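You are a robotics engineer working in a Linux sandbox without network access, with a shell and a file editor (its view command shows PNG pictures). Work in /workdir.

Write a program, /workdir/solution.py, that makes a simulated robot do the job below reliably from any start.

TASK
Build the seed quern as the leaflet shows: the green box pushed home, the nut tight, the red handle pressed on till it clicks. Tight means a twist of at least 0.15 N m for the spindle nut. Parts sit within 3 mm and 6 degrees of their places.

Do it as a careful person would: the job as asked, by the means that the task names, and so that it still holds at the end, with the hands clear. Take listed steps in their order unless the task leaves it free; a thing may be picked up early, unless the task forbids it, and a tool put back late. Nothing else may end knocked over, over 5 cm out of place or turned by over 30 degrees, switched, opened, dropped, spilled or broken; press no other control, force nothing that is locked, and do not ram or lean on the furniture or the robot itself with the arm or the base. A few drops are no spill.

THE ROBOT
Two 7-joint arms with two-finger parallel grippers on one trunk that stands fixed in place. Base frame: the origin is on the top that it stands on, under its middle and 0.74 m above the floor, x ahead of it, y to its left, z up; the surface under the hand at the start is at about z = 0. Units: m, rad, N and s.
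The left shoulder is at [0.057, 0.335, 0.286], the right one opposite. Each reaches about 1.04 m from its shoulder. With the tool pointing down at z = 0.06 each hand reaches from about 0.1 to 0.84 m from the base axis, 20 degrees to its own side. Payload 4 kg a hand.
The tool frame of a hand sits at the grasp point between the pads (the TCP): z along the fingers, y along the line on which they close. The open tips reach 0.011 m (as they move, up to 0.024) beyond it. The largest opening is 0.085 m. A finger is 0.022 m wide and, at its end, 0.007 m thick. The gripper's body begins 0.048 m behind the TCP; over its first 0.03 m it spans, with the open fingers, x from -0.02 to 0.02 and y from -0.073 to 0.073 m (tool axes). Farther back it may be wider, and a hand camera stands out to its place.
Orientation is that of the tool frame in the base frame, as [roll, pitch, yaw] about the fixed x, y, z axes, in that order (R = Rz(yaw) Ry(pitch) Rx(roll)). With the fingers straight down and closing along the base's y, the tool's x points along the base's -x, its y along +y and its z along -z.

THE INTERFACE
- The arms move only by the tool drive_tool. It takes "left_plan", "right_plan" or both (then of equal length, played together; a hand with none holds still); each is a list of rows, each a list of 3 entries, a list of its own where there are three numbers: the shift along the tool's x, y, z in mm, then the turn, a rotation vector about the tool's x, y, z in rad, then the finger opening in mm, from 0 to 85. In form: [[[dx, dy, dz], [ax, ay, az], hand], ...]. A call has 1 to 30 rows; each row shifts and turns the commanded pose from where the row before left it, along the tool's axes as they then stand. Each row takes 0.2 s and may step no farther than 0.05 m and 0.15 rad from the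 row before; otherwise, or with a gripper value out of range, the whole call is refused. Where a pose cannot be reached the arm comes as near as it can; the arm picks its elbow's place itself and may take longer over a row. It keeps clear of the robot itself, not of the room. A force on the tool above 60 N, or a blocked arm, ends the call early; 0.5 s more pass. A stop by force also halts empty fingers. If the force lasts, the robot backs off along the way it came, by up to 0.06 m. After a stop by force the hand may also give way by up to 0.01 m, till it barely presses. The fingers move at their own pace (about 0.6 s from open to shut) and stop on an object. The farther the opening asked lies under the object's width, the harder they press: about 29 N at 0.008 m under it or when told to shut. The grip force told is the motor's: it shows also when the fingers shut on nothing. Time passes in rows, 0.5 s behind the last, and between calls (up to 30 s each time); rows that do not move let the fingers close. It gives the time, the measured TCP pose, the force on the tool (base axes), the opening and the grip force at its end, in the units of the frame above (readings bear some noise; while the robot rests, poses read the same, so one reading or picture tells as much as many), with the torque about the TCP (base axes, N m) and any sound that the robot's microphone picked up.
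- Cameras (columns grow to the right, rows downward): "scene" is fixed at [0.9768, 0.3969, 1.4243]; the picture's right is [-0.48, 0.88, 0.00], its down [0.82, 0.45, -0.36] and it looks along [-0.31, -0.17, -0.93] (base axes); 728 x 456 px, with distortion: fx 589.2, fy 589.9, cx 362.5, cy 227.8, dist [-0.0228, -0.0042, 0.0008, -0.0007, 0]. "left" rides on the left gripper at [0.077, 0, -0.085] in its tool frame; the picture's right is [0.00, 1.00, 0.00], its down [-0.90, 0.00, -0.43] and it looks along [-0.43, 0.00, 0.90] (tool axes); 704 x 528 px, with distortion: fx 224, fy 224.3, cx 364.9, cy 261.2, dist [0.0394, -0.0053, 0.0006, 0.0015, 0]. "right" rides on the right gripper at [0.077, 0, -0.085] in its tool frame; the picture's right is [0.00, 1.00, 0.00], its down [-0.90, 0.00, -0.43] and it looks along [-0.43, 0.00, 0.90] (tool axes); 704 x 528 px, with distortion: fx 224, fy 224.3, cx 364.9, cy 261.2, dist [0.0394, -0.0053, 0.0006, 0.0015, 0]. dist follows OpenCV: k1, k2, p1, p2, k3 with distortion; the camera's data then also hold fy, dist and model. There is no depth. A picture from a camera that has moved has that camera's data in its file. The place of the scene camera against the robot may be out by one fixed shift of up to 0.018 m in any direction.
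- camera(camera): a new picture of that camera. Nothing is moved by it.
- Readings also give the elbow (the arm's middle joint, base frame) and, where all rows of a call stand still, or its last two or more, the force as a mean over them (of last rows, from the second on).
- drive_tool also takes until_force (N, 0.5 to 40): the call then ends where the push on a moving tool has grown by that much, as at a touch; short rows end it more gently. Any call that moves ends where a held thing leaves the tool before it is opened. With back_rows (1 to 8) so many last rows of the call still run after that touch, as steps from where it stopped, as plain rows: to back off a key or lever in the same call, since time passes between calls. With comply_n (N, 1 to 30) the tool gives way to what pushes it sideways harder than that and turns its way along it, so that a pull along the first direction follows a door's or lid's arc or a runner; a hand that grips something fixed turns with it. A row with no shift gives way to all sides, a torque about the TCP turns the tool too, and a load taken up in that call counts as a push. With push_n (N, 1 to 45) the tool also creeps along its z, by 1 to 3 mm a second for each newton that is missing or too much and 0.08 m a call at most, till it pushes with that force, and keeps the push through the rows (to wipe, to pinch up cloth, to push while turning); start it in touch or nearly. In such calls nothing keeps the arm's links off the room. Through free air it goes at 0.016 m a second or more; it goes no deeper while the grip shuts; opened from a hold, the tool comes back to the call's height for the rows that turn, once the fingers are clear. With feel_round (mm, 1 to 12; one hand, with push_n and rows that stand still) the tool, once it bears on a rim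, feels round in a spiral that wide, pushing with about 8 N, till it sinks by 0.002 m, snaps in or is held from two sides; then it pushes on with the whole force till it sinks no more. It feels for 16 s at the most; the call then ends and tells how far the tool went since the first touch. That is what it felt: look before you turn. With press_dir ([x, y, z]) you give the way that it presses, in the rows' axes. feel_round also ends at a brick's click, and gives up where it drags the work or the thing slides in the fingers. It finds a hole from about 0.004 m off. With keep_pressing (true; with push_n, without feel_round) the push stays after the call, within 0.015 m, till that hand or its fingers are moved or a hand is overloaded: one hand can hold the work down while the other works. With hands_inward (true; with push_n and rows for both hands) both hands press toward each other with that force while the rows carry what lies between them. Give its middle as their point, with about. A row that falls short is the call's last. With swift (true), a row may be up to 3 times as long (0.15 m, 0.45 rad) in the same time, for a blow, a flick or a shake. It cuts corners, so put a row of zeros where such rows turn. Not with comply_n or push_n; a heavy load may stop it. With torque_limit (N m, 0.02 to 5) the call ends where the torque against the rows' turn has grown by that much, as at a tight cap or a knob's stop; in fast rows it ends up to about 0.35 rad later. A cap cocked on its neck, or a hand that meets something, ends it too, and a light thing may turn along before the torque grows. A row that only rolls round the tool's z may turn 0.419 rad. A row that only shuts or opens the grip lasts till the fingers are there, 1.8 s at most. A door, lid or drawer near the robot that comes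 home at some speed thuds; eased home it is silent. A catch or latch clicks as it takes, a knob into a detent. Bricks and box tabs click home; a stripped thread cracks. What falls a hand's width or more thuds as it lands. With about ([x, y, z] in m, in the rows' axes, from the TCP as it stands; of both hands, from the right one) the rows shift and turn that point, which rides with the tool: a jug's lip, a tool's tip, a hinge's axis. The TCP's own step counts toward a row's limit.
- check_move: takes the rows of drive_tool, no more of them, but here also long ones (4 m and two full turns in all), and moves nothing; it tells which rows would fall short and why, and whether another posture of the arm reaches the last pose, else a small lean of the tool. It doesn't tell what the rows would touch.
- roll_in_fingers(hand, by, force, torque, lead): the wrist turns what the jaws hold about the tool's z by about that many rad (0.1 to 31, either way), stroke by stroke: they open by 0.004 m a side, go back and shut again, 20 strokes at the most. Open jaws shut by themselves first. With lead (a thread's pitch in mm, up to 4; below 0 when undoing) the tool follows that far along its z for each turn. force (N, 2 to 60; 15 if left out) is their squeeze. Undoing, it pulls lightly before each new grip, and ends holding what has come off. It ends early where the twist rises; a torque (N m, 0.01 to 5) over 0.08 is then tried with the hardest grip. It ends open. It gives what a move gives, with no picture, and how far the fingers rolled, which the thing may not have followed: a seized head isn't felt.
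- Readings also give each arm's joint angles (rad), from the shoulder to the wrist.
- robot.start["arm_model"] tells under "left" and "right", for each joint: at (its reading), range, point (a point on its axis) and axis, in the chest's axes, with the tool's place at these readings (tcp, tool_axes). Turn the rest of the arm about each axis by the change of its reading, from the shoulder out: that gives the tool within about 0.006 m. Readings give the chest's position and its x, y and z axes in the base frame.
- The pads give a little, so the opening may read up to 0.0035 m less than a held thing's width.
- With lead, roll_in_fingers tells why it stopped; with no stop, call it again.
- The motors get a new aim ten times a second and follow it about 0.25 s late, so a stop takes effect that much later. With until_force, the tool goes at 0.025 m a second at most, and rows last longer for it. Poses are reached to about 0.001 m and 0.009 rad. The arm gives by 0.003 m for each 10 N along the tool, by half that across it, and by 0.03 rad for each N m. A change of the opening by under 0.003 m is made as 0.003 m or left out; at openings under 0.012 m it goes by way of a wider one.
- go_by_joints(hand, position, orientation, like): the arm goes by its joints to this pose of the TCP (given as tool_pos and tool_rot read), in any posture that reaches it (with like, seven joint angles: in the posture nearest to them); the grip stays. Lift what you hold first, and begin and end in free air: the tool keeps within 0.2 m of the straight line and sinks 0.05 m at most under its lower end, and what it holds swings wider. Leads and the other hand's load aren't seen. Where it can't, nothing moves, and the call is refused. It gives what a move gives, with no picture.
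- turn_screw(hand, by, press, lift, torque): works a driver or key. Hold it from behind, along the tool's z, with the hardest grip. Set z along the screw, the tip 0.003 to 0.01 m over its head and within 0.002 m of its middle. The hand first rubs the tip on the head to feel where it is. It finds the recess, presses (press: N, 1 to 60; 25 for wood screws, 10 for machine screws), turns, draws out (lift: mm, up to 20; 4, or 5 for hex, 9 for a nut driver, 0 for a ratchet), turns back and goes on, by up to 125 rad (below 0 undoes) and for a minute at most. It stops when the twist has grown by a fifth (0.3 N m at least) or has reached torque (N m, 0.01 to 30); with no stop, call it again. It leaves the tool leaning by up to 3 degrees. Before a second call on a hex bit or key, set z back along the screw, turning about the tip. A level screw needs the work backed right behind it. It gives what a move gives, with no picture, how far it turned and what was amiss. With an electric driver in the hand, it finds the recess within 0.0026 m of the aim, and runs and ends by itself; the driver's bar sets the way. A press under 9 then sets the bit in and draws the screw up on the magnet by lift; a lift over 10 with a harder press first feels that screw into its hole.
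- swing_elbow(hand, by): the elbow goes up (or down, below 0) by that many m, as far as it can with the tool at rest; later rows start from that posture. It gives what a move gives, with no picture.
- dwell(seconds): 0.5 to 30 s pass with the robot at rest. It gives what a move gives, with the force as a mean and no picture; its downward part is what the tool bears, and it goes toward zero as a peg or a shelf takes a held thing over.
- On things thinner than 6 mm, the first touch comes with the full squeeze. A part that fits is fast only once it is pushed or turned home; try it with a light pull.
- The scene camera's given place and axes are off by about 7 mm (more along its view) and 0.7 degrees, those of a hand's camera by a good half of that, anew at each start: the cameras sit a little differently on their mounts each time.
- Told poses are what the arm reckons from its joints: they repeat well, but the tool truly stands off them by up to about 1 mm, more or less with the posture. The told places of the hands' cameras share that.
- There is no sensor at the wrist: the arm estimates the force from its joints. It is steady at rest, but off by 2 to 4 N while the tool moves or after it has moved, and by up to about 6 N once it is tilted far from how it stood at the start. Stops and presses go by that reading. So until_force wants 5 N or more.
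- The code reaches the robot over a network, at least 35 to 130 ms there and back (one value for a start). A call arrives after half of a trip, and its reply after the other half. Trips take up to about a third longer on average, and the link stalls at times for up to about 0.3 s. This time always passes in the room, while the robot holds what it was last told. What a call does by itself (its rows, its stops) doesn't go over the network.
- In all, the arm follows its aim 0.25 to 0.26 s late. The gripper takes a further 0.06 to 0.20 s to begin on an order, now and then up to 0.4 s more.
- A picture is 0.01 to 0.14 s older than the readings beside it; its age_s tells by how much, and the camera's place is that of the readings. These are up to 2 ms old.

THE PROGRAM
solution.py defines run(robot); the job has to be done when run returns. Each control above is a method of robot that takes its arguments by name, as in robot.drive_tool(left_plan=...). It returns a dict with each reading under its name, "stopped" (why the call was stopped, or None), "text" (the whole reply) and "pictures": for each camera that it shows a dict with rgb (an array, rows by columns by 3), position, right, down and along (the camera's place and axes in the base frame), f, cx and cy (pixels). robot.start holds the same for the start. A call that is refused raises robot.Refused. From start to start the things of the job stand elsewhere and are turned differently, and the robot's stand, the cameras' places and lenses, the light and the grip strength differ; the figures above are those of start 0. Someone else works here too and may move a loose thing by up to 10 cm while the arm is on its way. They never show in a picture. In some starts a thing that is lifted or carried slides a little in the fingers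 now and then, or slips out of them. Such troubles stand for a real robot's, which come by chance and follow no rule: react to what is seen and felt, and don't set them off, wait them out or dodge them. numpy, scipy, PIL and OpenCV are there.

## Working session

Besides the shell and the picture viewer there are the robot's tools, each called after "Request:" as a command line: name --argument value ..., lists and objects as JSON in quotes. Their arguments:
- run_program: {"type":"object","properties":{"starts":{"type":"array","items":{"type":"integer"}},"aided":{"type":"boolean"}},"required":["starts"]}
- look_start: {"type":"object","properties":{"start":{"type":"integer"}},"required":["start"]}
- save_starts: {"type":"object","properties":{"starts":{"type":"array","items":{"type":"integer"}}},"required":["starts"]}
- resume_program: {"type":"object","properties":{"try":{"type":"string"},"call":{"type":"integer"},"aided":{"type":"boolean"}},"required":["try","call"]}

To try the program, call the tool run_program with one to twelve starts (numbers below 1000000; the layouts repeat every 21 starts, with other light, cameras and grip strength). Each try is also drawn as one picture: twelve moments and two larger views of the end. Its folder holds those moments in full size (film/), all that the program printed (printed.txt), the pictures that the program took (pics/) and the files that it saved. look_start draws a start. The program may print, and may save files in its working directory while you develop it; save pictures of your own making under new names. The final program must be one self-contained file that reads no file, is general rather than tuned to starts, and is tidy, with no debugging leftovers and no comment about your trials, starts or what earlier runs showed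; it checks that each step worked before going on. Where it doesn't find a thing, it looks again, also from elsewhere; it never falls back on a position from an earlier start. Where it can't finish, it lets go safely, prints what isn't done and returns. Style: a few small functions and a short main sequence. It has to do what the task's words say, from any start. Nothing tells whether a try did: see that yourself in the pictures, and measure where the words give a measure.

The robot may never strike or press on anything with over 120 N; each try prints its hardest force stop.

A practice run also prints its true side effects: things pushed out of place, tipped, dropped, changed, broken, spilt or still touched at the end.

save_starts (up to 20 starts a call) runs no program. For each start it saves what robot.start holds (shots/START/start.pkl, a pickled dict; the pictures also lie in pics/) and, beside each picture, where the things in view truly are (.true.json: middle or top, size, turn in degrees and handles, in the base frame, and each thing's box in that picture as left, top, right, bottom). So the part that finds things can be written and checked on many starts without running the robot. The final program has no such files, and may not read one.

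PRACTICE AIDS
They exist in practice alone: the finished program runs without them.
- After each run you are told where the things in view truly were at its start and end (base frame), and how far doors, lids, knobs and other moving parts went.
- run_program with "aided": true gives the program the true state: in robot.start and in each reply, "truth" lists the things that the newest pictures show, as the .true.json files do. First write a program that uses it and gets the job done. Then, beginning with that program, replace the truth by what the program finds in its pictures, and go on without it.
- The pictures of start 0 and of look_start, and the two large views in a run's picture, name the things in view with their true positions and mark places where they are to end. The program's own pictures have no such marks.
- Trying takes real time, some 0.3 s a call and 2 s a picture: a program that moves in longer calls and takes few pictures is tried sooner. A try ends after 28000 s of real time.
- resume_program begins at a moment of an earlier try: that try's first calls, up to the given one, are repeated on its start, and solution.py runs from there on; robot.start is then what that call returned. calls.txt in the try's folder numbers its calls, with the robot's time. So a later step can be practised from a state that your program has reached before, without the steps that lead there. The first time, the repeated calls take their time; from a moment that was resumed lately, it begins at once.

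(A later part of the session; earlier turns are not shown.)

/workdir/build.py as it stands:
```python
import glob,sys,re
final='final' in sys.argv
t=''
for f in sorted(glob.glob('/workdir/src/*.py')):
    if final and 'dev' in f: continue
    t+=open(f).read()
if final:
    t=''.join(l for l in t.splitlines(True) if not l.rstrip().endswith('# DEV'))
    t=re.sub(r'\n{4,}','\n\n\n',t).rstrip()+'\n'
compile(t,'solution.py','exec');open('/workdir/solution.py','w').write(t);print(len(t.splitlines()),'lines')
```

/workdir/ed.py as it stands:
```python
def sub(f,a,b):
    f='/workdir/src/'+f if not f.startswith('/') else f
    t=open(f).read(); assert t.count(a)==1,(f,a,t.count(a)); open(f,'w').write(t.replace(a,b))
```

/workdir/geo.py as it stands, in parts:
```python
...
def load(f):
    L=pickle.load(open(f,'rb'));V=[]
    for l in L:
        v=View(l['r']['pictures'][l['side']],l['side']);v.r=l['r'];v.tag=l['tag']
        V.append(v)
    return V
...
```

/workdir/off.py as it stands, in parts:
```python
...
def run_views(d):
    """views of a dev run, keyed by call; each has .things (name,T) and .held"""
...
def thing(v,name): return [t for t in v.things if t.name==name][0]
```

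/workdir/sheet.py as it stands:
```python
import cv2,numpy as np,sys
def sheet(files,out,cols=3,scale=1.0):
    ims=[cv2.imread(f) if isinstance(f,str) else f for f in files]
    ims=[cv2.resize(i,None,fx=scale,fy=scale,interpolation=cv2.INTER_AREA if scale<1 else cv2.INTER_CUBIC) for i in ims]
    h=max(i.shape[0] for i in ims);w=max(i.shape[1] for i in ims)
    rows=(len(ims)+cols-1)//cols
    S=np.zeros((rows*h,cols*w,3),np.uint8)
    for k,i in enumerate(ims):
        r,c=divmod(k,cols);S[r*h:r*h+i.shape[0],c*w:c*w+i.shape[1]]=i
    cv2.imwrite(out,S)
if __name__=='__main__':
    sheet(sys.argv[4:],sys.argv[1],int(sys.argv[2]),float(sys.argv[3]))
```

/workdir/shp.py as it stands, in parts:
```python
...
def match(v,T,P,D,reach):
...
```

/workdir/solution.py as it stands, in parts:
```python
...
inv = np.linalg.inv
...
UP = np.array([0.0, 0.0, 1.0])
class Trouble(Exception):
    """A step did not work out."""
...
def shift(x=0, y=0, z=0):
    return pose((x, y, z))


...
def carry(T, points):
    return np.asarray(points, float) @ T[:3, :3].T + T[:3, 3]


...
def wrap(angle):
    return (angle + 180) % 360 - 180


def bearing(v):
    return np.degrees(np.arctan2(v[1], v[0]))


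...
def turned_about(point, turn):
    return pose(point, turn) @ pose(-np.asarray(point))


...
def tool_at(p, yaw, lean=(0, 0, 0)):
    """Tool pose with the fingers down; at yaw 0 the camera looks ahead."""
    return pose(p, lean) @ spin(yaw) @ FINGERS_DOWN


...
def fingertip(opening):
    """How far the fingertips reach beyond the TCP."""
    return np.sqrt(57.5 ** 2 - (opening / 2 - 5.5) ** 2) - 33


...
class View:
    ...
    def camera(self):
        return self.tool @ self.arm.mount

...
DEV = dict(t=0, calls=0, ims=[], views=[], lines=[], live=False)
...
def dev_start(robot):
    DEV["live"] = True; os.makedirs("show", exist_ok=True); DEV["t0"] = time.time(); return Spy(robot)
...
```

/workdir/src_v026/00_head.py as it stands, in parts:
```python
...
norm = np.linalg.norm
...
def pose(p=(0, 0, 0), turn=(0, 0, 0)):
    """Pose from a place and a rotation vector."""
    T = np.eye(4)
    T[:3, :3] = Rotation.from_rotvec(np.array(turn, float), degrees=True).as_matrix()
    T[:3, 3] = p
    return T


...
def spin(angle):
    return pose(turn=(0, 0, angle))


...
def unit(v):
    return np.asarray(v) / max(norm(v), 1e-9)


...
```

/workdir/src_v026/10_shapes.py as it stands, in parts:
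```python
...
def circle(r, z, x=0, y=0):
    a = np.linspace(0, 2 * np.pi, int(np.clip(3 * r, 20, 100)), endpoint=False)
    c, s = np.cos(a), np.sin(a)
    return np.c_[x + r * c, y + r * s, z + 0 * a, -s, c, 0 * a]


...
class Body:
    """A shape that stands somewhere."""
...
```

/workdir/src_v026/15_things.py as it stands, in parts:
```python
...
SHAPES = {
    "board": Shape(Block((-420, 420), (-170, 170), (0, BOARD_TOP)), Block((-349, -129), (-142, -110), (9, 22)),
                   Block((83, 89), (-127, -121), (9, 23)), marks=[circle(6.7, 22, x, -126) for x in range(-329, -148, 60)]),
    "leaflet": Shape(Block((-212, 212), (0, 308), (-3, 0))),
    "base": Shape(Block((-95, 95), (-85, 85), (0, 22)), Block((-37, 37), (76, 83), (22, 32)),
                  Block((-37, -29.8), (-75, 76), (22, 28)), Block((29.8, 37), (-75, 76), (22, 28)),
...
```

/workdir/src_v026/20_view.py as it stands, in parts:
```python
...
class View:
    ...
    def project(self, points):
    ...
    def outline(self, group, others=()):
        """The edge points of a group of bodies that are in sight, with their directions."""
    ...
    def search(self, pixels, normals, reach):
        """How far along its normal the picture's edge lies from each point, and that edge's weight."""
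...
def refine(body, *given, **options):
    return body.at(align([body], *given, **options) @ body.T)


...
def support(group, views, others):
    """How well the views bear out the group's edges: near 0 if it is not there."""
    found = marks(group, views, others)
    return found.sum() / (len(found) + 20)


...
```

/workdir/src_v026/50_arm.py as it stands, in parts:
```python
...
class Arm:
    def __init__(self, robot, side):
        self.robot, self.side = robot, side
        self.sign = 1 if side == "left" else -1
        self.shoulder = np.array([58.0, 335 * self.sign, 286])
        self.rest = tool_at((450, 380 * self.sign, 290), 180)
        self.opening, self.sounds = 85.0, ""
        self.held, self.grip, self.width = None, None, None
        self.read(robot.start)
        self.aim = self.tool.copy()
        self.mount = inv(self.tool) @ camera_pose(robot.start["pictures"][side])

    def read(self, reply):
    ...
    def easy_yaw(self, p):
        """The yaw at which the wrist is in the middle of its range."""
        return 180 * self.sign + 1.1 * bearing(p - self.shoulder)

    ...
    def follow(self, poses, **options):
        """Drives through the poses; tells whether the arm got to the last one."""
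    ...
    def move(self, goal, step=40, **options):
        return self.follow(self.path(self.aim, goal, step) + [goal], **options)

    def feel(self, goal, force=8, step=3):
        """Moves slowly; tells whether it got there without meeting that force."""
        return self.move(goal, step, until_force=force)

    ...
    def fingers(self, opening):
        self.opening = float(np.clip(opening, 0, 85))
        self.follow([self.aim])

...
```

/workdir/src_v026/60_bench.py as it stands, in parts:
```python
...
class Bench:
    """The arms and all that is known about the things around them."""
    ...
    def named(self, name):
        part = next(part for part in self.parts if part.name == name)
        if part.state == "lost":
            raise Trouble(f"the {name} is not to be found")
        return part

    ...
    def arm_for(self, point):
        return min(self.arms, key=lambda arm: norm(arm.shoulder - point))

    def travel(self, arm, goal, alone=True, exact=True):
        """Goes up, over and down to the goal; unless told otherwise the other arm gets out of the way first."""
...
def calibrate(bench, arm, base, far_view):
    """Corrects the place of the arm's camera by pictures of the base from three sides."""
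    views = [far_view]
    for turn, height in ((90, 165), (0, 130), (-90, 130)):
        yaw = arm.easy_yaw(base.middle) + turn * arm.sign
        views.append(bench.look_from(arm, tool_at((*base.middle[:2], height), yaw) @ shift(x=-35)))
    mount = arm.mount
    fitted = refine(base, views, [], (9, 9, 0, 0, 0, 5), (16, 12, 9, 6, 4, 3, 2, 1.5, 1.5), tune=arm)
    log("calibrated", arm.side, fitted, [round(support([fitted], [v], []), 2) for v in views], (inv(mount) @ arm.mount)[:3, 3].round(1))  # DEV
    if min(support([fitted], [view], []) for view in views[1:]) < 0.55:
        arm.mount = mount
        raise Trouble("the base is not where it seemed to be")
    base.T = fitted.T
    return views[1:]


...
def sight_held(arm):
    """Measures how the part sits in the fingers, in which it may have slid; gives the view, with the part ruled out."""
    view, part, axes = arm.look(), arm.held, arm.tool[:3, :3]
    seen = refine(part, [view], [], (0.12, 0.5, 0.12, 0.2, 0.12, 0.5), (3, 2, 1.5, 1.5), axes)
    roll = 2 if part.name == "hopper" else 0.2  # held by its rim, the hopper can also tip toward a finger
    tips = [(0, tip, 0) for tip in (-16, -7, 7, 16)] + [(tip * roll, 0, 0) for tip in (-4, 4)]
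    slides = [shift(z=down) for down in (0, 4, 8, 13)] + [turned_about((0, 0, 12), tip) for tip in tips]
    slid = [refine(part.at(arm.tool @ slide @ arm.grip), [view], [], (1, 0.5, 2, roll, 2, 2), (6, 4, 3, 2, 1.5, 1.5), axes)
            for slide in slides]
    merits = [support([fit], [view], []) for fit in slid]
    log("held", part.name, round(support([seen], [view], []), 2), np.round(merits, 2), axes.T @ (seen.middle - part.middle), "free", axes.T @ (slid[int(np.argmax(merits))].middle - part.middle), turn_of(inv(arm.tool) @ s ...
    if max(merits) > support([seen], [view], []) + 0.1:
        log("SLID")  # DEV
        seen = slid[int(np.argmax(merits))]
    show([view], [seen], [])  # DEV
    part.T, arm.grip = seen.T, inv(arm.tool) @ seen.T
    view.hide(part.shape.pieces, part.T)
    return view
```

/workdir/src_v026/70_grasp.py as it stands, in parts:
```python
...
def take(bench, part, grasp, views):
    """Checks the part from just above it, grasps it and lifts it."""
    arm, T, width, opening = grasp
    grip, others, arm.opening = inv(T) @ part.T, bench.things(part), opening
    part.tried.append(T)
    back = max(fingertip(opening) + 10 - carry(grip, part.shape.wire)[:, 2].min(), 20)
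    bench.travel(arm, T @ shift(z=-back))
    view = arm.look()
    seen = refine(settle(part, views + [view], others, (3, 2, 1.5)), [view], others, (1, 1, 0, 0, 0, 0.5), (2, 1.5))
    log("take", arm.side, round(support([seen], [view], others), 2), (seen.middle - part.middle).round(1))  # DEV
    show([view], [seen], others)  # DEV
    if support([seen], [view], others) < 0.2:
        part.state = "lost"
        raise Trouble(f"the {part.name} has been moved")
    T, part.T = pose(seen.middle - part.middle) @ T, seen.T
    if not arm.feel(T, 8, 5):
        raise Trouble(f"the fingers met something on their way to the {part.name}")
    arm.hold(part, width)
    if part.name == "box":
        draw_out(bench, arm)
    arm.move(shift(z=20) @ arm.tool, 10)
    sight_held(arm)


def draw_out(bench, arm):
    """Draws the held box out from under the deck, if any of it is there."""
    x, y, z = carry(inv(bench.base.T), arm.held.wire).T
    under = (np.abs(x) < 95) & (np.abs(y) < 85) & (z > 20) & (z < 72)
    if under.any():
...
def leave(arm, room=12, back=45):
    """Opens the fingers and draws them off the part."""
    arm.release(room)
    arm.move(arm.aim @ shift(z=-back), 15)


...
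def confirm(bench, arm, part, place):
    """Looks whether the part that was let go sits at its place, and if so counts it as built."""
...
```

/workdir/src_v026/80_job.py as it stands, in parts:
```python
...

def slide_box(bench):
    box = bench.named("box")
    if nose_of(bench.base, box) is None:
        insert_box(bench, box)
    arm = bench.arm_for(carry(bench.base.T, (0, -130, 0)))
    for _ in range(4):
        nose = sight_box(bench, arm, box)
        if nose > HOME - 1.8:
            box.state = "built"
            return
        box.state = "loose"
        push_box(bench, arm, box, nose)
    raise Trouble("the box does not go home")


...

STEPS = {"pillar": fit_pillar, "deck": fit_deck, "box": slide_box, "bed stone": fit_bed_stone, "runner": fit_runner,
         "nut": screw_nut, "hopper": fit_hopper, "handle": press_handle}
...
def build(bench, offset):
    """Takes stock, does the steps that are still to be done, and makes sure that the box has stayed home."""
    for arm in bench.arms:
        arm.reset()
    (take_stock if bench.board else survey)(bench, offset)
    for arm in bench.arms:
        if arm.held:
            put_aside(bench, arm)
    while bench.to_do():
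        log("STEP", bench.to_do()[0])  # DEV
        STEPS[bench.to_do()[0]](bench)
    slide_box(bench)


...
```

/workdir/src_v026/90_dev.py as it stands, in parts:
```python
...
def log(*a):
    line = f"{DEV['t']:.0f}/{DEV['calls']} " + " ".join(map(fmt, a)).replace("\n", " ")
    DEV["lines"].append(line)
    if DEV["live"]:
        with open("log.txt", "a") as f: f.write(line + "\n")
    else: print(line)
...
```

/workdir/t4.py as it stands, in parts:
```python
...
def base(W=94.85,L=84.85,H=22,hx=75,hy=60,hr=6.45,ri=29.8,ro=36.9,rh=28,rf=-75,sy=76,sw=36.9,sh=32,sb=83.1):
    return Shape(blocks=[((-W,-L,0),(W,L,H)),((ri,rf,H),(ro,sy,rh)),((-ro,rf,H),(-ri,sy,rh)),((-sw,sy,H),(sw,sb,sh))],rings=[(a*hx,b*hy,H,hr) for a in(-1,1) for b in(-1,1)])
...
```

```bash
cd /workdir
echo == 106; awk '/STEP runner/{f=1} f' runs/026_start106/log.txt | grep -vE "ODD" | cut -c1-170
```

```text
== 106
393/201 STEP runner
393/201 grasp left <tool [571.0, 368.0, 53.0] yaw 121 lean 0> width 48 opening 72 cost 6.8
402/205 examined [0.77,0.75] <runner [570.6, 368.3, 9.5] yaw -40.9 tilt 0.0> moved [-0.1,-0.1,0.3]
402/205 pin 0.48 1.5 0.06
402/205 grasp left <tool [571.0, 368.0, 53.0] yaw 97 lean 0> width 48 opening 72 cost 6.8
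410/207 take left 0.74 [-0.2,0.0,-0.1]
414/211 held runner 0.71 [0.72,0.72,0.4,0.42,0.51,0.72,0.72,0.56,0.71,0.72] [0.0,-0.44,-0.08] free [0.05,-0.46,-0.2] [0.5,-0.1,0.3] gap 48.0
421/213 held runner 0.71 [0.71,0.71,0.38,0.36,0.46,0.71,0.71,0.46,0.71,0.71] [0.01,0.02,-0.03] free [0.05,0.02,-0.1] [-0.0,0.1,0.2] gap 48.0
421/213 quern 0.74 [0.2,-0.0,0.2] -0.03
424/216 held runner 0.7 [0.7,0.7,0.37,0.37,0.45,0.7,0.7,0.37,0.7,0.69] [0.01,-0.0,-0.03] free [0.02,-0.01,-0.06] [-0.0,0.0,0.1] gap 48.0
424/216 quern 0.75 [-0.0,0.0,-0.0] -0.0
426/217 above [0.4,-0.2,49.0] tilt 0.09
430/218 lowered [-0.1,-0.1,-0.4] [0.1, -0.2, -2.0]
432/221 quern 0.74 [0.3,0.9,-0.1] -0.21
432/221 confirm runner 0.72 [-0.3,-0.4,-0.1] [0.0,0.0,-1.5]
432/221 STEP nut
432/221 grasp right <tool [678.0, -58.0, 36.0] yaw -159 lean 0> width 30 opening 54 cost 4.4
444/226 examined [0.67,0.6] <nut [678.2, -57.9, 8.9] yaw 10.7 tilt 0.0> moved [0.0,0.2,-0.1]
444/226 grasp right <tool [678.0, -58.0, 36.0] yaw -151 lean 0> width 30 opening 54 cost 4.4
448/228 take right 0.64 [-0.4,0.2,0.4]
452/232 held nut 0.53 [0.52,0.52,0.23,0.31,0.39,0.52,0.51,0.28,0.52,0.52] [0.0,-0.08,0.01] free [-0.78,0.01,0.91] [-0.8,-1.1,0.0] gap 29.2
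457/234 held nut 0.54 [0.54,0.53,0.15,0.22,0.37,0.51,0.54,0.43,0.54,0.53] [0.03,-0.01,0.03] free [-0.38,0.09,0.66] [-0.8,-0.1,0.0] gap 29.2
457/234 quern 0.72 [0.7,0.4,0.0] -0.31
460/237 held nut 0.52 [0.5,0.5,0.26,0.27,0.44,0.49,0.5,0.41,0.5,0.5] [-0.04,-0.13,-0.03] free [-0.18,-0.24,-0.15] [0.8,-1.0,0.0] gap 29.2
460/237 quern 0.72 [-0.1,0.2,0.0] 0.01
465/239 above [-0.1,0.3,7.6] tilt 0.18
467/240 short right stopped in row 4 (right hand): the force on the tool changed by as muc [0.1,-0.5,-1.6] [-0.0,-0.1,-0.2] [0.206, 0.813, -0.85, 1.316, 0.609, 1.274, 1.2
467/240 lowered [-0.4,-0.3,0.6] [0.6, 0.9, -0.6]
475/241 rolled [0.2,-0.2,-7.1] None 3.054 44.4
503/243 rolled [0.3,-0.1,0.6] None 6.109 44.4
530/245 rolled [0.8,-0.2,1.7] None 6.109 44.8
558/247 rolled [0.7,-0.3,0.4] None 6.109 44.4
585/249 rolled [0.7,-0.1,1.4] None 6.109 44.8
614/251 rolled [0.4,-0.3,0.8] None 6.109 44.8
637/253 rolled [0.5,-0.3,1.3] the twist at the wrist rose to the torque asked for 3.944 44.4
640/256 quern 0.74 [-0.3,-0.2,0.2] -0.18
640/256 confirm nut 0.65 [0.2,0.4,-0.2] [0.0,-0.0,0.0]
640/256 STEP hopper
640/256 grasp left <tool [637.0, 197.0, 55.0] yaw 160 lean 0> width 68 opening 85 cost 4.2
651/261 examined [0.75,0.79] <hopper [636.0, 195.6, 9.3] yaw -1.4 tilt 0.0> moved [-1.0,-1.3,1.3]
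651/261 grasp left <tool [636.0, 196.0, 56.0] yaw 161 lean 0> width 68 opening 85 cost 4.2
654/263 take left 0.71 [-0.2,0.2,0.1]
659/267 held hopper 0.69 [0.69,0.69,0.59,0.19,0.41,0.69,0.69,0.26,0.69,0.69] [-0.15,0.14,0.02] free [-0.71,0.12,0.59] [0.0,-0.5,0.0] gap 66.8
664/269 held hopper 0.67 [0.67,0.67,0.39,0.1,0.36,0.67,0.56,0.24,0.67,0.67] [-0.06,-0.01,0.05] free [-0.59,-0.01,0.58] [0.1,-0.6,-0.0] gap 66.8
664/269 quern 0.74 [-0.5,-0.3,-0.1] 0.41
667/272 held hopper 0.71 [0.71,0.72,0.47,0.19,0.4,0.72,0.62,0.3,0.71,0.72] [-0.05,-0.02,0.06] free [-0.43,-0.06,0.45] [0.1,-0.4,-0.2] gap 66.8
667/272 quern 0.77 [0.0,-0.1,-0.1] 0.01
669/273 above [0.3,0.1,31.0] tilt 0.09
672/274 lowered [0.2,-0.4,-0.3] [-0.4, -1.1, 1.1]
675/277 quern 0.75 [0.1,-0.1,0.1] -0.02
675/277 confirm hopper 0.75 [0.1,-0.1,-0.8] [0.0,0.0,0.0]
675/277 STEP handle
675/277 grasp left <tool [619.0, 131.0, 36.0] yaw -78 lean 0> width 18 opening 42 cost 4.6
682/281 examined [0.45,0.46] <handle [613.2, 154.9, 18.0] yaw 118.0 tilt 90.6> moved [-0.2,0.1,0.5]
692/285 bore [-0.05,-0.28]
692/285 grasp left <tool [618.0, 131.0, 37.0] yaw -77 lean 0> width 18 opening 42 cost 4.7
698/287 take left 0.62 [0.0,-0.0,-0.1]
703/291 held handle 0.48 [0.5,0.39,0.23,0.06,0.2,0.5,0.49,0.23,0.5,0.5] [-0.07,0.55,-0.03] free [-0.37,0.47,0.23] [-0.8,0.1,0.8] gap 17.2
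708/293 held handle 0.51 [0.52,0.31,0.12,0.08,0.34,0.47,0.51,0.21,0.53,0.52] [-0.06,-0.07,-0.02] free [-0.35,0.05,0.39] [-0.8,0.2,-0.1] gap 17.2
713/296 offered 0.4 [0.2,0.4,-0.2] [0.6,0.1,0.1]
715/298 offered 0.45 [0.4,0.5,-0.4] [0.5,-0.1,-0.1]
732/305 held handle 0.42 [0.44,0.37,0.39,0.3,0.07,0.45,0.26,0.21,0.43,0.45] [0.01,-0.09,-0.01] free [-0.88,-0.06,0.49] [0.1,1.1,0.0] gap 17.2
732/305 quern 0.73 [0.1,0.6,0.2] -0.39
735/308 held handle 0.42 [0.44,0.37,0.39,0.33,0.16,0.44,0.31,0.34,0.44,0.44] [0.01,0.13,-0.01] free [0.19,-0.09,-0.75] [-0.7,1.0,-0.1] gap 17.2
735/308 quern 0.72 [0.1,0.2,0.0] 0.05
735/308 pin 0.34 352.5 0.1
738/309 above [-0.2,-0.2,49.3] tilt 0.2
743/310 lowered [0.2,-0.6,-0.0] [0.1, 1.4, -1.7]
750/315 pressed 12 [0.2,1.1,-0.8] [-1.2, -0.9, 12.5] None snap
751/316 short right None [-1.1,0.5,9.0] [0.2,-0.5,0.0] [0.677, 0.7, -0.016, 1.091, 0.007, 1.36, -0.033]
753/318 quern 0.7 [-0.1,-0.1,0.4] -0.07
753/318 confirm handle 0.52 [0.3,0.2,-0.4] [0.0,0.0,-0.0]
758/320 quern 0.56 [-1.4,0.6,-1.4] -0.19
758/320 box 0.49 [-0.2,76.5,0.2] [-0.0,0.0,0.2]
764/323 END real 1775 cpu 93 
```

```bash
cd /workdir && echo == 105; awk -F'[/ ]' '$2>=168 && $2<=235' runs/026_start105/log.txt | cut -c1-220; echo == 108; head -12 runs/026_start108/log.txt | cut -c1-200; echo; for d in runs/026_*; do echo "$d: $(grep ' slid ' $d/log.txt | sed -n '4,8p' | sed 's/^[0-9/]* slid //' | tr '\n' ' ' | sed 's/True //g; s/, /,/g') || $(grep -A8 ' slid ' $d/log.txt | grep quern | head -1 | cut -d' ' -f3-)"; done
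```

```text
== 105
328/169 quern 0.7 [0.2,-0.2,0.4] 0.14
328/169 confirm deck 0.77 [0.1,0.4,-0.4] [0.0,-0.0,-0.2]
328/169 STEP box
328/169 grasp left <tool [521.0, 292.0, 47.0] yaw 179 lean 0> width 4 opening 28 cost 8.0
339/174 quern 0.6 [2.5,-0.1,-0.1] -1.09
339/174 grasp left <tool [521.0, 292.0, 47.0] yaw 179 lean 0> width 4 opening 28 cost 8.0
346/178 examined [0.73,0.67] <box [462.1, 267.1, 8.0] yaw 87.7 tilt 0.0> moved [-0.4,0.8,-0.7]
346/178 way round box [44.0,-4.0]
346/178 grasp left <tool [521.0, 292.0, 46.0] yaw 178 lean 0> width 4 opening 28 cost 8.0
350/180 take left 0.36 [0.0,0.0,-0.0]
354/184 held box 0.04 [0.04,0.09,0.16,0.16,0.08,0.06,0.09,0.11,0.06,0.06] [0.0,0.02,0.0] free [0.34,0.11,11.14] [-0.0,-0.3,0.2] gap 4.1
354/184 SLID
360/186 held box 0.2 [0.23,0.25,0.21,0.2,0.26,0.24,0.23,0.13,0.22,0.22] [0.02,-0.36,0.01] free [-3.27,0.12,-14.09] [-0.0,-14.2,-0.3] gap 4.1
361/187 slid True [-0.1,-0.8,-0.4] [0.5, 1.0, -3.0]
363/188 slid True [-0.1,-0.5,-0.6] [-0.3, -0.5, -0.8]
364/189 slid True [-0.4,0.2,-0.7] [-1.9, -0.1, -1.0]
365/190 slid True [0.2,0.2,-0.1] [-0.8, -0.9, -2.4]
366/191 slid True [0.4,-0.0,-0.6] [0.6, 0.0, -3.0]
368/192 slid True [0.5,-0.1,0.2] [2.5, 3.2, -0.7]
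371/193 slid True [-1.0,-0.2,0.8] [2.4, -0.2, -0.8]
373/194 slid True [-2.4,-0.3,-0.3] [0.8, -3.4, -1.6]
381/199 quern 0.07 [-0.3,-0.1,-0.2] -0.84
381/199 TROUBLE the quern is not where it was
427/222 found quern 0.62 [-14.3,7.7,-0.1] 9.5 11
427/222 neighbour <box [540.3, 112.6, 31.7] yaw 88.3 tilt 0.3> 0.09 [4.2,2.4,3.8]
455/229 way round box [0.0,65.0]
455/229 spotted 0.75 <box [565.5, 167.3, 34.5] yaw 92.2 tilt 10.3>
483/233 examined [0.66,0.66] <box [566.6, 167.4, 34.1] yaw 92.6 tilt 10.6> moved [1.2,0.4,-0.5]
483/233 way round box [45.0,0.0]
483/233 STEP box
483/233 grasp left <tool [631.0, 171.0, 56.0] yaw -178 lean 16> width 58 opening 82 cost 9.4
== 108
50/19 way round base [358.0,173.0]
79/26 calibrated right <base [467.2, -33.8, 9.0] yaw -179.4 tilt 0.0> [(0.78), (0.83), (0.32), (0.49)] [-2.4,2.1,-0.6]
79/26 TROUBLE the base is not where it seemed to be
128/49 way round base [333.0,90.0]
156/56 calibrated right <base [466.9, -27.9, 9.0] yaw -177.8 tilt 0.0> [(0.81), (0.83), (0.83), (0.83)] [-6.6,4.4,0.8]
172/63 calibrated left <base [467.1, -27.7, 9.0] yaw -178.0 tilt 0.0> [(0.79), (0.83), (0.83), (0.82)] [2.5,-2.5,4.1]
172/63 board <board [508.0, -54.2, -0.0] yaw 90.3 tilt 0.0> <leaflet [279.1, -27.2, 9.5] yaw 92.9 tilt 58.8> <rack [508.0, -54.2, -0.0] yaw 90.3 tilt 0.0> <fence [508.0, -54.2, -0.0] yaw 90.3 tilt 0.0
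172/63 spotted 0.78 <deck [489.8, -243.8, 9.3] yaw 94.0 tilt 0.0>
172/63 way round box [74.0,13.0]
172/63 spotted 0.67 <box [442.0, 106.5, 8.4] yaw 90.4 tilt 0.0>
172/63 spotted 0.71 <bed stone [431.7, 273.0, 8.7] yaw 1.0 tilt 0.0>
172/63 pin 0.47 270.0 0.05

runs/026_start100: [-1.3,0.1,0.4] [0.5,-0.6,-1.3] [-0.8,0.3,-0.7] [0.5,-0.9,-1.2] [0.7,0.2,0.0] [0.6,0.5,-1.2] [0.1,0.7,-0.6] [1.1,0.6,-0.6] [-0.2,-0.5,0.6] [1.3,-0.2,-1.1]  || 0.58 [0.9,-0.5,-0.3] 0.04
runs/026_start101: [-0.7,-0.1,-0.3] [-0.4,3.9,0.1] [-0.6,0.3,-0.2] [-1.5,3.1,0.4] [0.3,0.2,0.5] [-0.7,0.2,0.0] [1.2,-0.0,-0.2] [-2.7,1.6,1.7] [0.6,-0.1,-0.0] [-2.2,-1.8,0.5]  || 0.57 [-0.0,-0.5,-0.1] 0.54
runs/026_start102: [-2.3,-0.3,0.2] [1.6,-1.9,0.1] [-1.5,-0.5,0.7] [3.1,-1.9,-0.2] [0.3,0.6,-0.8] [1.0,-1.4,0.2] [0.5,0.4,0.3] [1.8,-0.2,0.2] [1.2,-0.2,0.5] [2.2,-0.4,1.5]  || 0.6 [1.2,-1.9,0.3] 0.59
runs/026_start103: [-1.4,0.1,1.0] [0.0,-1.9,-1.1] [-1.2,0.4,-0.6] [0.6,-3.6,-1.3] [0.7,-0.1,0.4] [1.2,-1.2,-2.1] [0.1,-0.1,0.8] [1.5,-0.7,-0.8] [0.1,0.2,-0.5] [0.5,-1.0,-1.4]  || 0.62 [0.2,-0.8,-0.6] 0.36
runs/026_start104: [-1.2,0.9,0.6] [1.0,-0.9,0.5] [-1.3,-0.8,0.0] [2.6,-2.1,1.0] [1.4,0.1,-0.0] [0.5,-0.1,0.5] [1.7,-0.0,-0.4] [1.2,-0.1,-0.1] [0.4,0.4,0.5] [0.4,0.9,-0.3]  || 0.64 [-0.6,0.2,0.2] 0.53
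runs/026_start105: [0.2,0.2,-0.1] [-0.8,-0.9,-2.4] [0.4,-0.0,-0.6] [0.6,0.0,-3.0] [0.5,-0.1,0.2] [2.5,3.2,-0.7] [-1.0,-0.2,0.8] [2.4,-0.2,-0.8] [-2.4,-0.3,-0.3] [0.8,-3.4,-1.6]  || 0.07 [-0.3,-0.1,-0.2] -0.84
runs/026_start106: [-1.3,-0.2,-0.1] [1.0,-2.4,0.9] [-0.9,-0.6,-0.4] [0.7,-3.2,-0.1] [0.6,0.6,0.0] [0.7,-0.4,1.0] [0.1,-0.3,-0.2] [1.4,-1.0,0.6] [0.8,0.2,0.2] [1.7,-0.6,1.2]  || 0.55 [-0.7,0.9,-0.7] -0.13
runs/026_start107: [-1.7,-0.1,-0.5] [-0.5,-0.4,-1.0] [-1.4,-0.4,0.5] [0.7,0.1,-1.0] [0.9,0.2,0.6] [-0.3,-0.9,-0.5] [1.1,0.1,0.2] [-0.6,1.6,-1.2] [0.6,0.3,-0.0] [1.2,1.0,0.4]  || 0.6 [-1.0,1.3,0.0] 0.25
runs/026_start108: [-1.4,-0.2,0.4] [2.0,2.1,0.0] [-0.9,-0.3,-0.4] [2.8,3.3,0.2] [0.8,0.4,0.2] [1.9,2.7,-0.6] [0.4,0.3,-0.6] [1.6,1.5,-0.7] [0.1,0.2,0.5] [-0.1,2.1,-0.8]  || 0.62 [-0.5,-0.6,-0.2] -0.05
runs/026_start109: [-1.3,-0.7,0.7] [1.8,-3.5,-0.2] [-0.5,-0.8,-1.4] [2.1,-4.7,1.6] [1.0,1.0,-0.9] [1.3,-1.6,0.1] [0.5,-0.1,0.4] [1.1,-1.3,0.2] [-1.0,-0.1,-0.2] [1.3,-1.5,-0.9]  || 0.64 [0.1,-0.3,-0.4] 0.32
runs/026_start110: [-1.9,-0.0,0.1] [-2.3,-3.7,0.6] [-1.6,-0.1,0.1] [-2.8,-5.9,0.0] [1.0,-0.1,-0.5] [-0.1,-3.1,0.2] [0.6,0.3,-0.3] [-0.2,-3.6,-1.6] [0.5,0.5,-0.1] [-0.2,-4.2,-0.2]  || 0.63 [-0.1,0.6,-0.3] 0.27
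runs/026_start111: [-0.5,0.1,-0.0] [1.0,-0.4,-0.6] [-0.9,-0.4,0.7] [1.4,0.2,1.5] [-0.2,0.2,-0.3] [2.4,0.1,-2.2] [1.2,-0.9,-0.0] [1.3,1.7,-1.2] [0.8,0.2,1.2] [0.8,-0.1,0.5]  || 0.6 [-1.1,0.2,-0.2] 0.06
```

```bash
cd /workdir && python3 - <<'E'
from off import *
V=run_views('026_start105'); fs=[]
for c in (176,178,180,184,186,199):
    v=V[c]; b=[v.held] if v.held else [thing(v,'box')]
    im=cv2.imread(v.file)
    for u in v.project(v.outline(b,[])[:,:3]): cv2.circle(im,tuple(np.int32(u)),1,(0,255,0),-1)
    cv2.putText(im,str(c),(5,20),0,.7,(0,255,255),2)
    cv2.imwrite(f'v/a{c}.png',im); fs.append(f'v/a{c}.png')
import os; os.system('python3 sheet.py v/s.png 3 0.8 '+' '.join(fs))
E
grep -h " held " runs/0{18,19,20,26}_*/log.txt | sed 's/bed stone/bed/' | python3 -c "
import sys,re,collections
D=collections.defaultdict(list)
for l in sys.stdin:
    m=re.search(r'held (\w+) ([-\d.]+) \[([^]]*)\]',l); D[m[1]].append(max([float(m[2])]+[float(x) for x in m[3].split(',')]))
for k,v in D.items(): print(k,len(v),sorted(v)[:10])
"
grep -h " take " runs/0{18,19,20,26}_*/log.txt | awk '{print $4}' | sort -n | head -20 | tr '\n' ' '
```

```text
pillar 573 [0.34, 0.36, 0.37, 0.37, 0.37, 0.38, 0.39, 0.4, 0.4, 0.4]
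deck 134 [0.64, 0.66, 0.67, 0.67, 0.68, 0.68, 0.69, 0.69, 0.69, 0.69]
box 109 [0.16, 0.26, 0.49, 0.49, 0.5, 0.5, 0.51, 0.51, 0.51, 0.51]
bed 156 [0.56, 0.57, 0.57, 0.57, 0.57, 0.58, 0.58, 0.58, 0.58, 0.59]
runner 134 [0.63, 0.66, 0.66, 0.67, 0.67, 0.67, 0.68, 0.68, 0.68, 0.68]
nut 150 [0.48, 0.48, 0.48, 0.49, 0.5, 0.51, 0.51, 0.51, 0.51, 0.51]
hopper 138 [0.4, 0.41, 0.44, 0.46, 0.47, 0.47, 0.57, 0.64, 0.64, 0.64]
handle 227 [0.32, 0.35, 0.35, 0.36, 0.37, 0.37, 0.37, 0.37, 0.38, 0.38]
-0.07 -0.06 -0.01 0.0 0.34 0.36 0.37 0.42 0.42 0.43 0.43 0.43 0.43 0.44 0.44 0.45 0.45 0.45 0.46 0.46 
```

View /workdir/v/s.png

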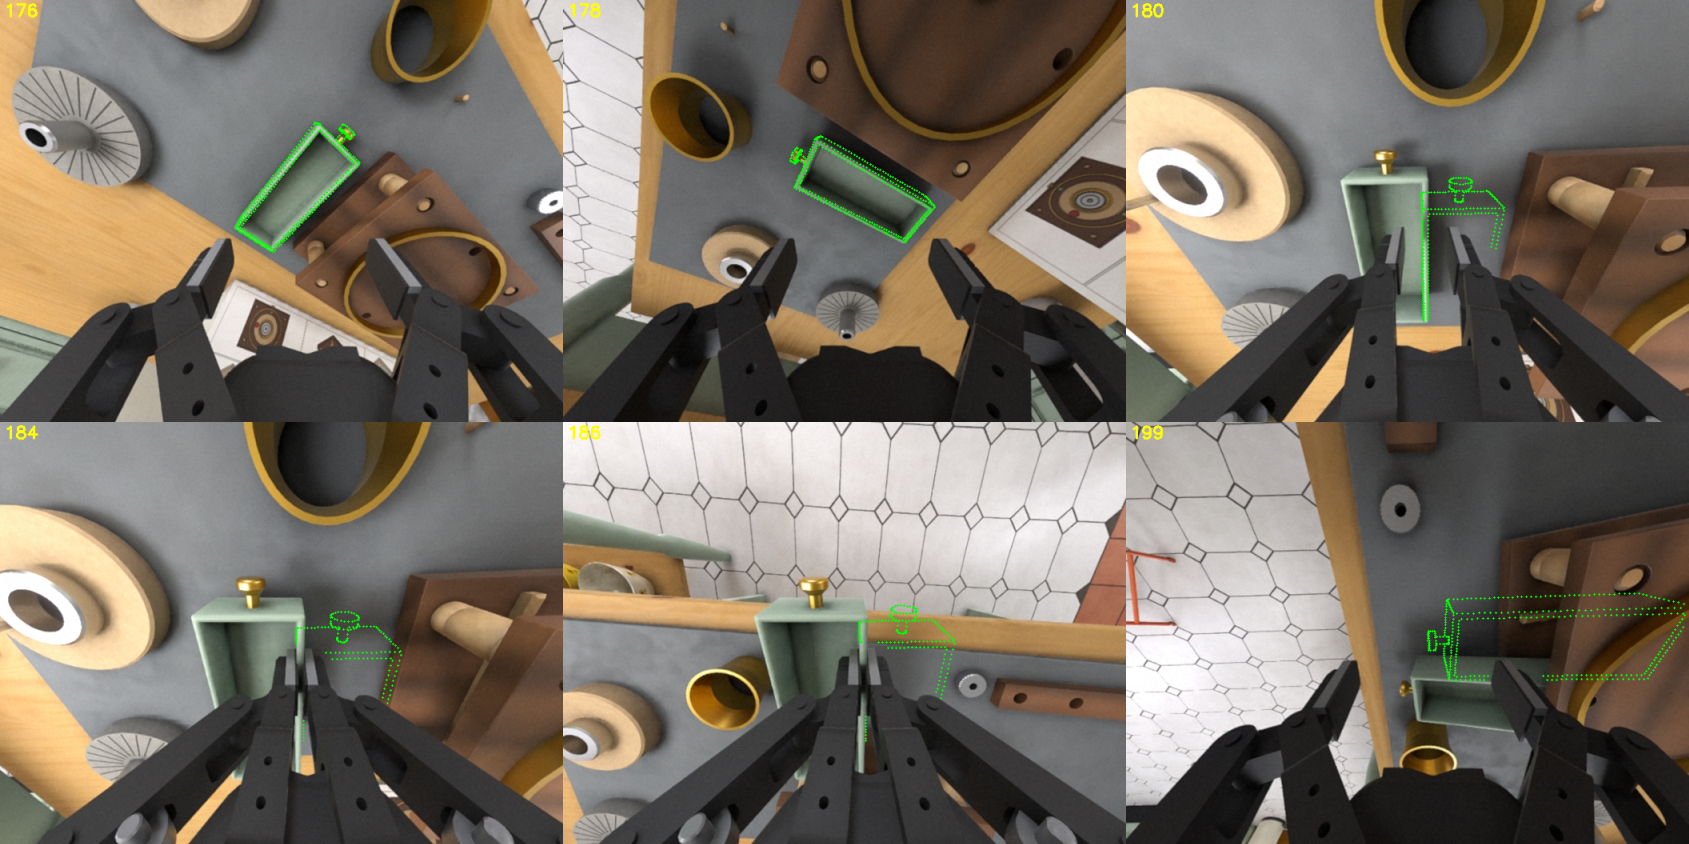

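```bash
cd /workdir && python3 - <<'E'
import glob,re
R=[]
for f in sorted(glob.glob('runs/0[12][0689]_*/log.txt')):
    if f[5:8] not in('018','019','020','026'): continue
    ex=None
    for l in open(f):
        m=re.search(r'examined \[([-\d.]+),([-\d.]+)\] <([a-z ]+) ',l)
        if m: ex=((float(m[1])+float(m[2]))/2,m[3])
        m=re.search(r'(\d+) take \w+ ([-\d.]+)',l)
        if m and ex: R.append((round(float(m[2])/ex[0],2),ex[1],float(m[2]),f[5:17],m[1]))
R.sort(); print(len(R)); print(*R[:16],sep='\n')
E
cat > t25.py <<'E'
from off import *
import re
from multiprocessing import Pool
def job(d):
    V=run_views(d); P=pickle.load(open(f'runs/{d}/views.pkl','rb'))['views']; out=[]
    rng=np.random.default_rng(int(d.split('start')[1]))
    for l in open(f'runs/{d}/log.txt'):
        m=re.match(r'\d+/(\d+) calibrated (\w+) <base \[([^]]*)\] yaw ([-\d.]+) .*\[\(([\d.]+)\), \(([\d.]+)\), \(([\d.]+)\), \(([\d.]+)\)',l)
        if not m or float(m[7])<.7: continue
        c,side=int(m[1]),m[2]; cs=[r['call'] for r in P if r['side']==side and r['call']<=c]; cs=[cs[-7]]+cs[-3:]
        good=[r['mount'] for r in P if r['side']==side and r['call']>c][0]
        T=pose(eval(m[3]),(0,0,float(m[4]))); views=[V[k] for k in cs]
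        arm=types.SimpleNamespace(mount=good)
        for v in views: v.arm=arm
        for trial in range(4):
            bad=good@pose(unit(rng.normal(size=3))*rng.uniform(7,12),rng.normal(size=3)*.45)
            b0=Body(SHAPES['base'],pose((*rng.normal(size=2)*4,0))@T@spin(rng.normal()*1),'base'); res=[]
            for way in WAYS:
                arm.mount=bad.copy(); b=b0
                for reaches in way: b=refine(b,views,[],(9,9,0,0,0,5),reaches,tune=arm)
                res.append(min(support([b],[v],[]) for v in views[1:]))
            out.append(res)
    return out
A=(16,12,9,6,4,3,2,1.5,1.5)
WAYS=[[A],[A,A],[(28,22)+A],[(28,22)+A,A],[(36,28,22,16,12),A]]
ds=[d.split('/')[-1] for d in sorted(glob.glob('runs/026_*'))]
with Pool(3) as p: R=np.array(sum(p.map(job,ds),[]))
print(len(R),(R>.7).mean(0),((R>.55)&(R<=.7)).mean(0))
E
time python3 t25.py; grep -h calibrated runs/0{19,20,26}_*/log.txt | sed 's/.*\] \[/[/' | python3 -c "
import sys,numpy as np
print(np.sort([np.linalg.norm(eval(l)) for l in sys.stdin]).round(1)[-15:])"
```

```text
537
(-0.1, 'box', -0.07, '019_start75/', '168')
(-0.08, 'runner', -0.06, '019_start74/', '216')
(-0.02, 'handle', -0.01, '020_start70/', '420')
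(0.0, 'runner', 0.0, '026_start100', '219')
(0.51, 'box', 0.36, '026_start105', '180')
(0.8, 'pillar', 0.37, '026_start101', '104')
(0.81, 'bed stone', 0.55, '020_start66/', '154')
(0.82, 'nut', 0.54, '018_start55/', '278')
(0.83, 'box', 0.59, '020_start72/', '166')
(0.84, 'bed stone', 0.57, '019_start58/', '178')
(0.84, 'bed stone', 0.58, '018_start46/', '178')
(0.84, 'box', 0.61, '026_start101', '162')
(0.84, 'box', 0.62, '018_start59/', '196')
(0.85, 'bed stone', 0.58, '018_start58/', '293')
(0.85, 'bed stone', 0.6, '026_start107', '213')
(0.85, 'box', 0.6, '019_start71/', '146')
96 [0.9375 1.     1.     1.     1.    ] [0. 0. 0. 0. 0.]
[ 6.4  6.7  6.8  7.   7.1  7.7  7.8  8.   8.1  8.8  9.1 10.  10.5 12.4
 15.4]
real	2m3.506s
user	4m2.952s
sys	0m0.544s
```

```bash
cd /workdir && python3 - <<'E'
from ed import sub
sub('60_bench.py','(9, 9, 0, 0, 0, 5), (16, 12, 9, 6, 4, 3, 2, 1.5, 1.5), tune=arm)','(9, 9, 0, 0, 0, 5), (28, 22, 16, 12, 9, 6, 4, 3, 2, 1.5, 1.5), tune=arm)')
sub('60_bench.py','''    part.T, arm.grip = seen.T, inv(arm.tool) @ seen.T
''','''    part.T, arm.grip, arm.grip_seen = seen.T, inv(arm.tool) @ seen.T, max(merits) > 0.22
''')
sub('50_arm.py','''        self.held, self.grip, self.width = None, None, None
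''','''        self.held, self.width, self.grip, self.grip_seen = None, None, None, False
''')
sub('70_grasp.py','''    if support([seen], [view], others) < 0.2:
''','''    if support([seen], [view], others) < 0.65 * support([part], views[:2], others):
''')
sub('70_grasp.py','''    arm.move(shift(z=20) @ arm.tool, 10)
    sight_held(arm)
''','''    arm.move(shift(z=20) @ arm.tool, 10)
    sight_held(arm)
    if not arm.grip_seen:
        arm.feel(shift(z=-20) @ arm.aim)
        leave(arm)
        part.state = "lost"
        raise Trouble(f"the {part.name} did not sit in the fingers as planned")
''')
sub('80_job.py','''STEPS = {''','''def turn_runner(bench):
    """Turns the runner by its handle, if that does not stand where the leaflet shows it."""
    runner, handle = bench.named("runner"), bench.named("handle")
    for _ in range(3):
        arm, axle = bench.arm_for(handle.middle), runner.T[:3, 3]
        off = wrap(bearing(bench.base.T[:, 0]) - bearing(handle.middle - axle))
        log("runner off", round(off, 1))  # DEV
        if abs(off) < 2.5:
            return
        grasp = tool_at(carry(handle.T, (0, 0, 55 + fingertip(18))), arm.easy_yaw(axle) - off / 2)
        turns = [turned_about(axle, angle * UP) for angle in np.linspace(0, off, int(abs(off) / 3) + 3)]
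        arm.opening = 46
        bench.travel(arm, shift(z=30) @ grasp)
        if not arm.feel(grasp):
            raise Trouble("the fingers met something on their way to the handle")
        arm.fingers(8)
        arm.follow([turn @ grasp for turn in turns], until_force=10)
        arm.fingers(46)
        arm.move(shift(z=30) @ arm.aim, 10)
        runner.T = turns[-1] @ runner.T
        confirm(bench, arm, handle, turns[-1] @ handle.T)


STEPS = {''')
sub('80_job.py','''"""Takes stock, does the steps that are still to be done, and makes sure that the box has stayed home."""''','''"""Takes stock, does the steps that are still to be done, and makes sure that runner and box have stayed put."""''')
sub('80_job.py','''    slide_box(bench)


def withdraw''','''    turn_runner(bench)
    slide_box(bench)


def withdraw''')
E
cat > mktest.py <<'E'
import pickle, sys, os
d,call,code=sys.argv[1],int(sys.argv[2]),sys.argv[3]
os.system('python3 build.py')
P=pickle.load(open(f'/workdir/runs/{d}/views.pkl','rb'))['views']
r=[x for x in P if x['call']==call][0]
M=[[x['mount'] for x in P if x['side']==s][-1].tolist() for s in('left','right')]
src=open('/workdir/solution.py').read()
src+=f'''
THINGS={[(k,T.tolist()) for k,T in r['things']]!r}
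def run(robot):
    pic=robot.camera(camera="left")["pictures"]["left"]
    robot.start["pictures"]={{"left":pic,"right":pic}}
    robot=dev_start(robot); bench=Bench(robot); DEV["bench"]=bench
    for arm,M in zip(bench.arms,{M!r}): arm.mount=np.array(M)
    for k,T in THINGS:
        free=[p for p in bench.parts if p.name==k and p.T is None]
        if free: free[0].T=np.array(T); free[0].state="built"
    try:
        {code}
    except Trouble as t: print(t)
    finally: print(*DEV["lines"],sep="\\n")
'''
open('/workdir/solution.py','w').write(src)
E
python3 mktest.py 026_start106 320 "turn_runner(bench); slide_box(bench); withdraw(bench)"; sed -n '317,320p' runs/026_start106/calls.txt
```

```text
1860 lines
317 752.8 s drive_tool
318 752.9 s camera
319 757.5 s drive_tool
320 757.5 s camera
```

Request:
resume_program --try "026_start106" --call 317

```text
start 106: the program ran to its end; ended at 781 s after 15 calls; force stops 0; side effects: none; picture: runs/027_start106/film.png
truly, at the start (base frame, m): quern base middle [0.497, -0.009, 0.026], turned 91.0 degrees; pillar middle [0.624, -0.044, 0.045], turned -145.0 degrees; pillar middle [0.681, -0.383, 0.045], turned -10.0 degrees; pillar middle [0.627, -0.087, 0.045], turned 80.0 degrees; pillar middle [0.601, -0.326, 0.045], turned -142.0 degrees; meal scoop box middle [0.457, 0.15, 0.026], turned 91.0 degrees; quern deck middle [0.45, -0.295, 0.047], turned 90.0 degrees; bed stone middle [0.393, 0.299, 0.036], turned 3.0 degrees; runner stone middle [0.57, 0.369, 0.027], turned -41.0 degrees; hopper middle [0.636, 0.196, 0.031], turned -140.0 degrees; spindle nut middle [0.678, -0.058, 0.016], turned -134.0 degrees; turning handle middle [0.623, 0.122, 0.018], turned -80.0 degrees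; seed quern leaflet middle [0.203, 0.042, 0.133], turned 93.0 degrees; seed quern parts board middle [0.517, -0.008, 0.011], turned 91.0 degrees
truly, at the end (base frame, m): quern base middle [0.497, -0.009, 0.026], turned 91.0 degrees; pillar middle [0.436, 0.066, 0.056], turned -145.0 degrees; pillar middle [0.556, 0.068, 0.056], turned 43.0 degrees; pillar middle [0.439, -0.084, 0.056], turned 84.0 degrees; pillar middle [0.559, -0.082, 0.056], turned -112.0 degrees; meal scoop box middle [0.504, -0.008, 0.048], turned 91.0 degrees; quern deck middle [0.498, -0.008, 0.119], turned 91.0 degrees; bed stone middle [0.499, -0.008, 0.119], turned -26.0 degrees; runner stone middle [0.498, -0.008, 0.129], turned 89.0 degrees; hopper middle [0.499, -0.008, 0.153], turned -163.0 degrees; spindle nut middle [0.498, -0.008, 0.152], turned -45.0 degrees; turning handle middle [0.499, 0.037, 0.165], turned -117.0 degrees; sponge middle [0.365, 0.655, 0.156]; coffee bean beaker middle [0.51, 0.75, 0.18], turned -90.0 degrees
0/0 runner off 8.6
767/8 quern 0.72 [0.1,-0.3,-0.4] 0.47
767/8 confirm handle 0.37 [1.3,0.3,-0.5] [0.0,0.0,-0.0]
767/8 runner off 1.7
774/11 quern 0.57 [-1.8,0.9,-1.2] -0.84
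774/11 box 0.51 [-0.4,76.2,0.5] [-0.0,0.0,0.2]
```

```bash
cd /workdir && python3 build.py
for d in runs/019_* runs/020_* runs/026_*; do grep -A1 ' pressed ' $d/log.txt | tail -2 | sed 's/^[0-9/]* //' | cut -c1-60 | tr '\n' ' '; echo; done | sort | cut -c1-125 | awk '{print $2, $(NF-3), $(NF-2), $(NF-1), $NF}' | awk 'NR%3==0'; echo; grep -h " short .* None" runs/0{19,20,26}_*/log.txt -B1 | grep -v "^--" | paste - - | grep -v pressed | sed 's/ \[[^]]*,[^]]*,[^]]*,[^]]*,[^]]*\]$//' | cut -c1-60,200-300 | head; grep -h " short .* None" runs/0{19,20,26}_*/log.txt | wc -l
```

```text
1860 lines

335/174 slid True [0.1,-2.5,1.9] [4.9, 1.8, 1.9]	339/177 sho
670/274 ODD {'left hand out of reach, approached as far as t.6,-19.1] [0.0,0.2,-0.1]
743/305 ODD {'left hand out of reach, approached as far as t6,-18.2] [0.2,-0.0,6.5]
818/336 ODD {'left hand out of reach, approached as far as t.6,-19.2] [-0.0,0.3,0.1]
888/366 ODD {'left hand out of reach, approached as far as t.3,-19.3] [-0.0,0.2,0.2]
962/397 ODD {'left hand out of reach, approached as far as t,3.8,-18.4] [-0.0,-0.0,3.2]
1036/428 ODD {'left hand out of reach, approached as far as 5.5,-17.6] [0.1,0.0,6.2]
1105/458 ODD {'left hand out of reach, approached as far as ,1.5,-18.9] [0.1,0.2,0.1]
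1178/489 ODD {'left hand out of reach, approached as far as .9,2.6,-18.9] [0.2,0.0,3.0]
1255/520 ODD {'left hand out of reach, approached as far as 1.5,-19.2] [0.1,0.2,0.4]
50awk: cmd. line:1: (FILENAME=- FNR=1) fatal: attempt to access field -3
```

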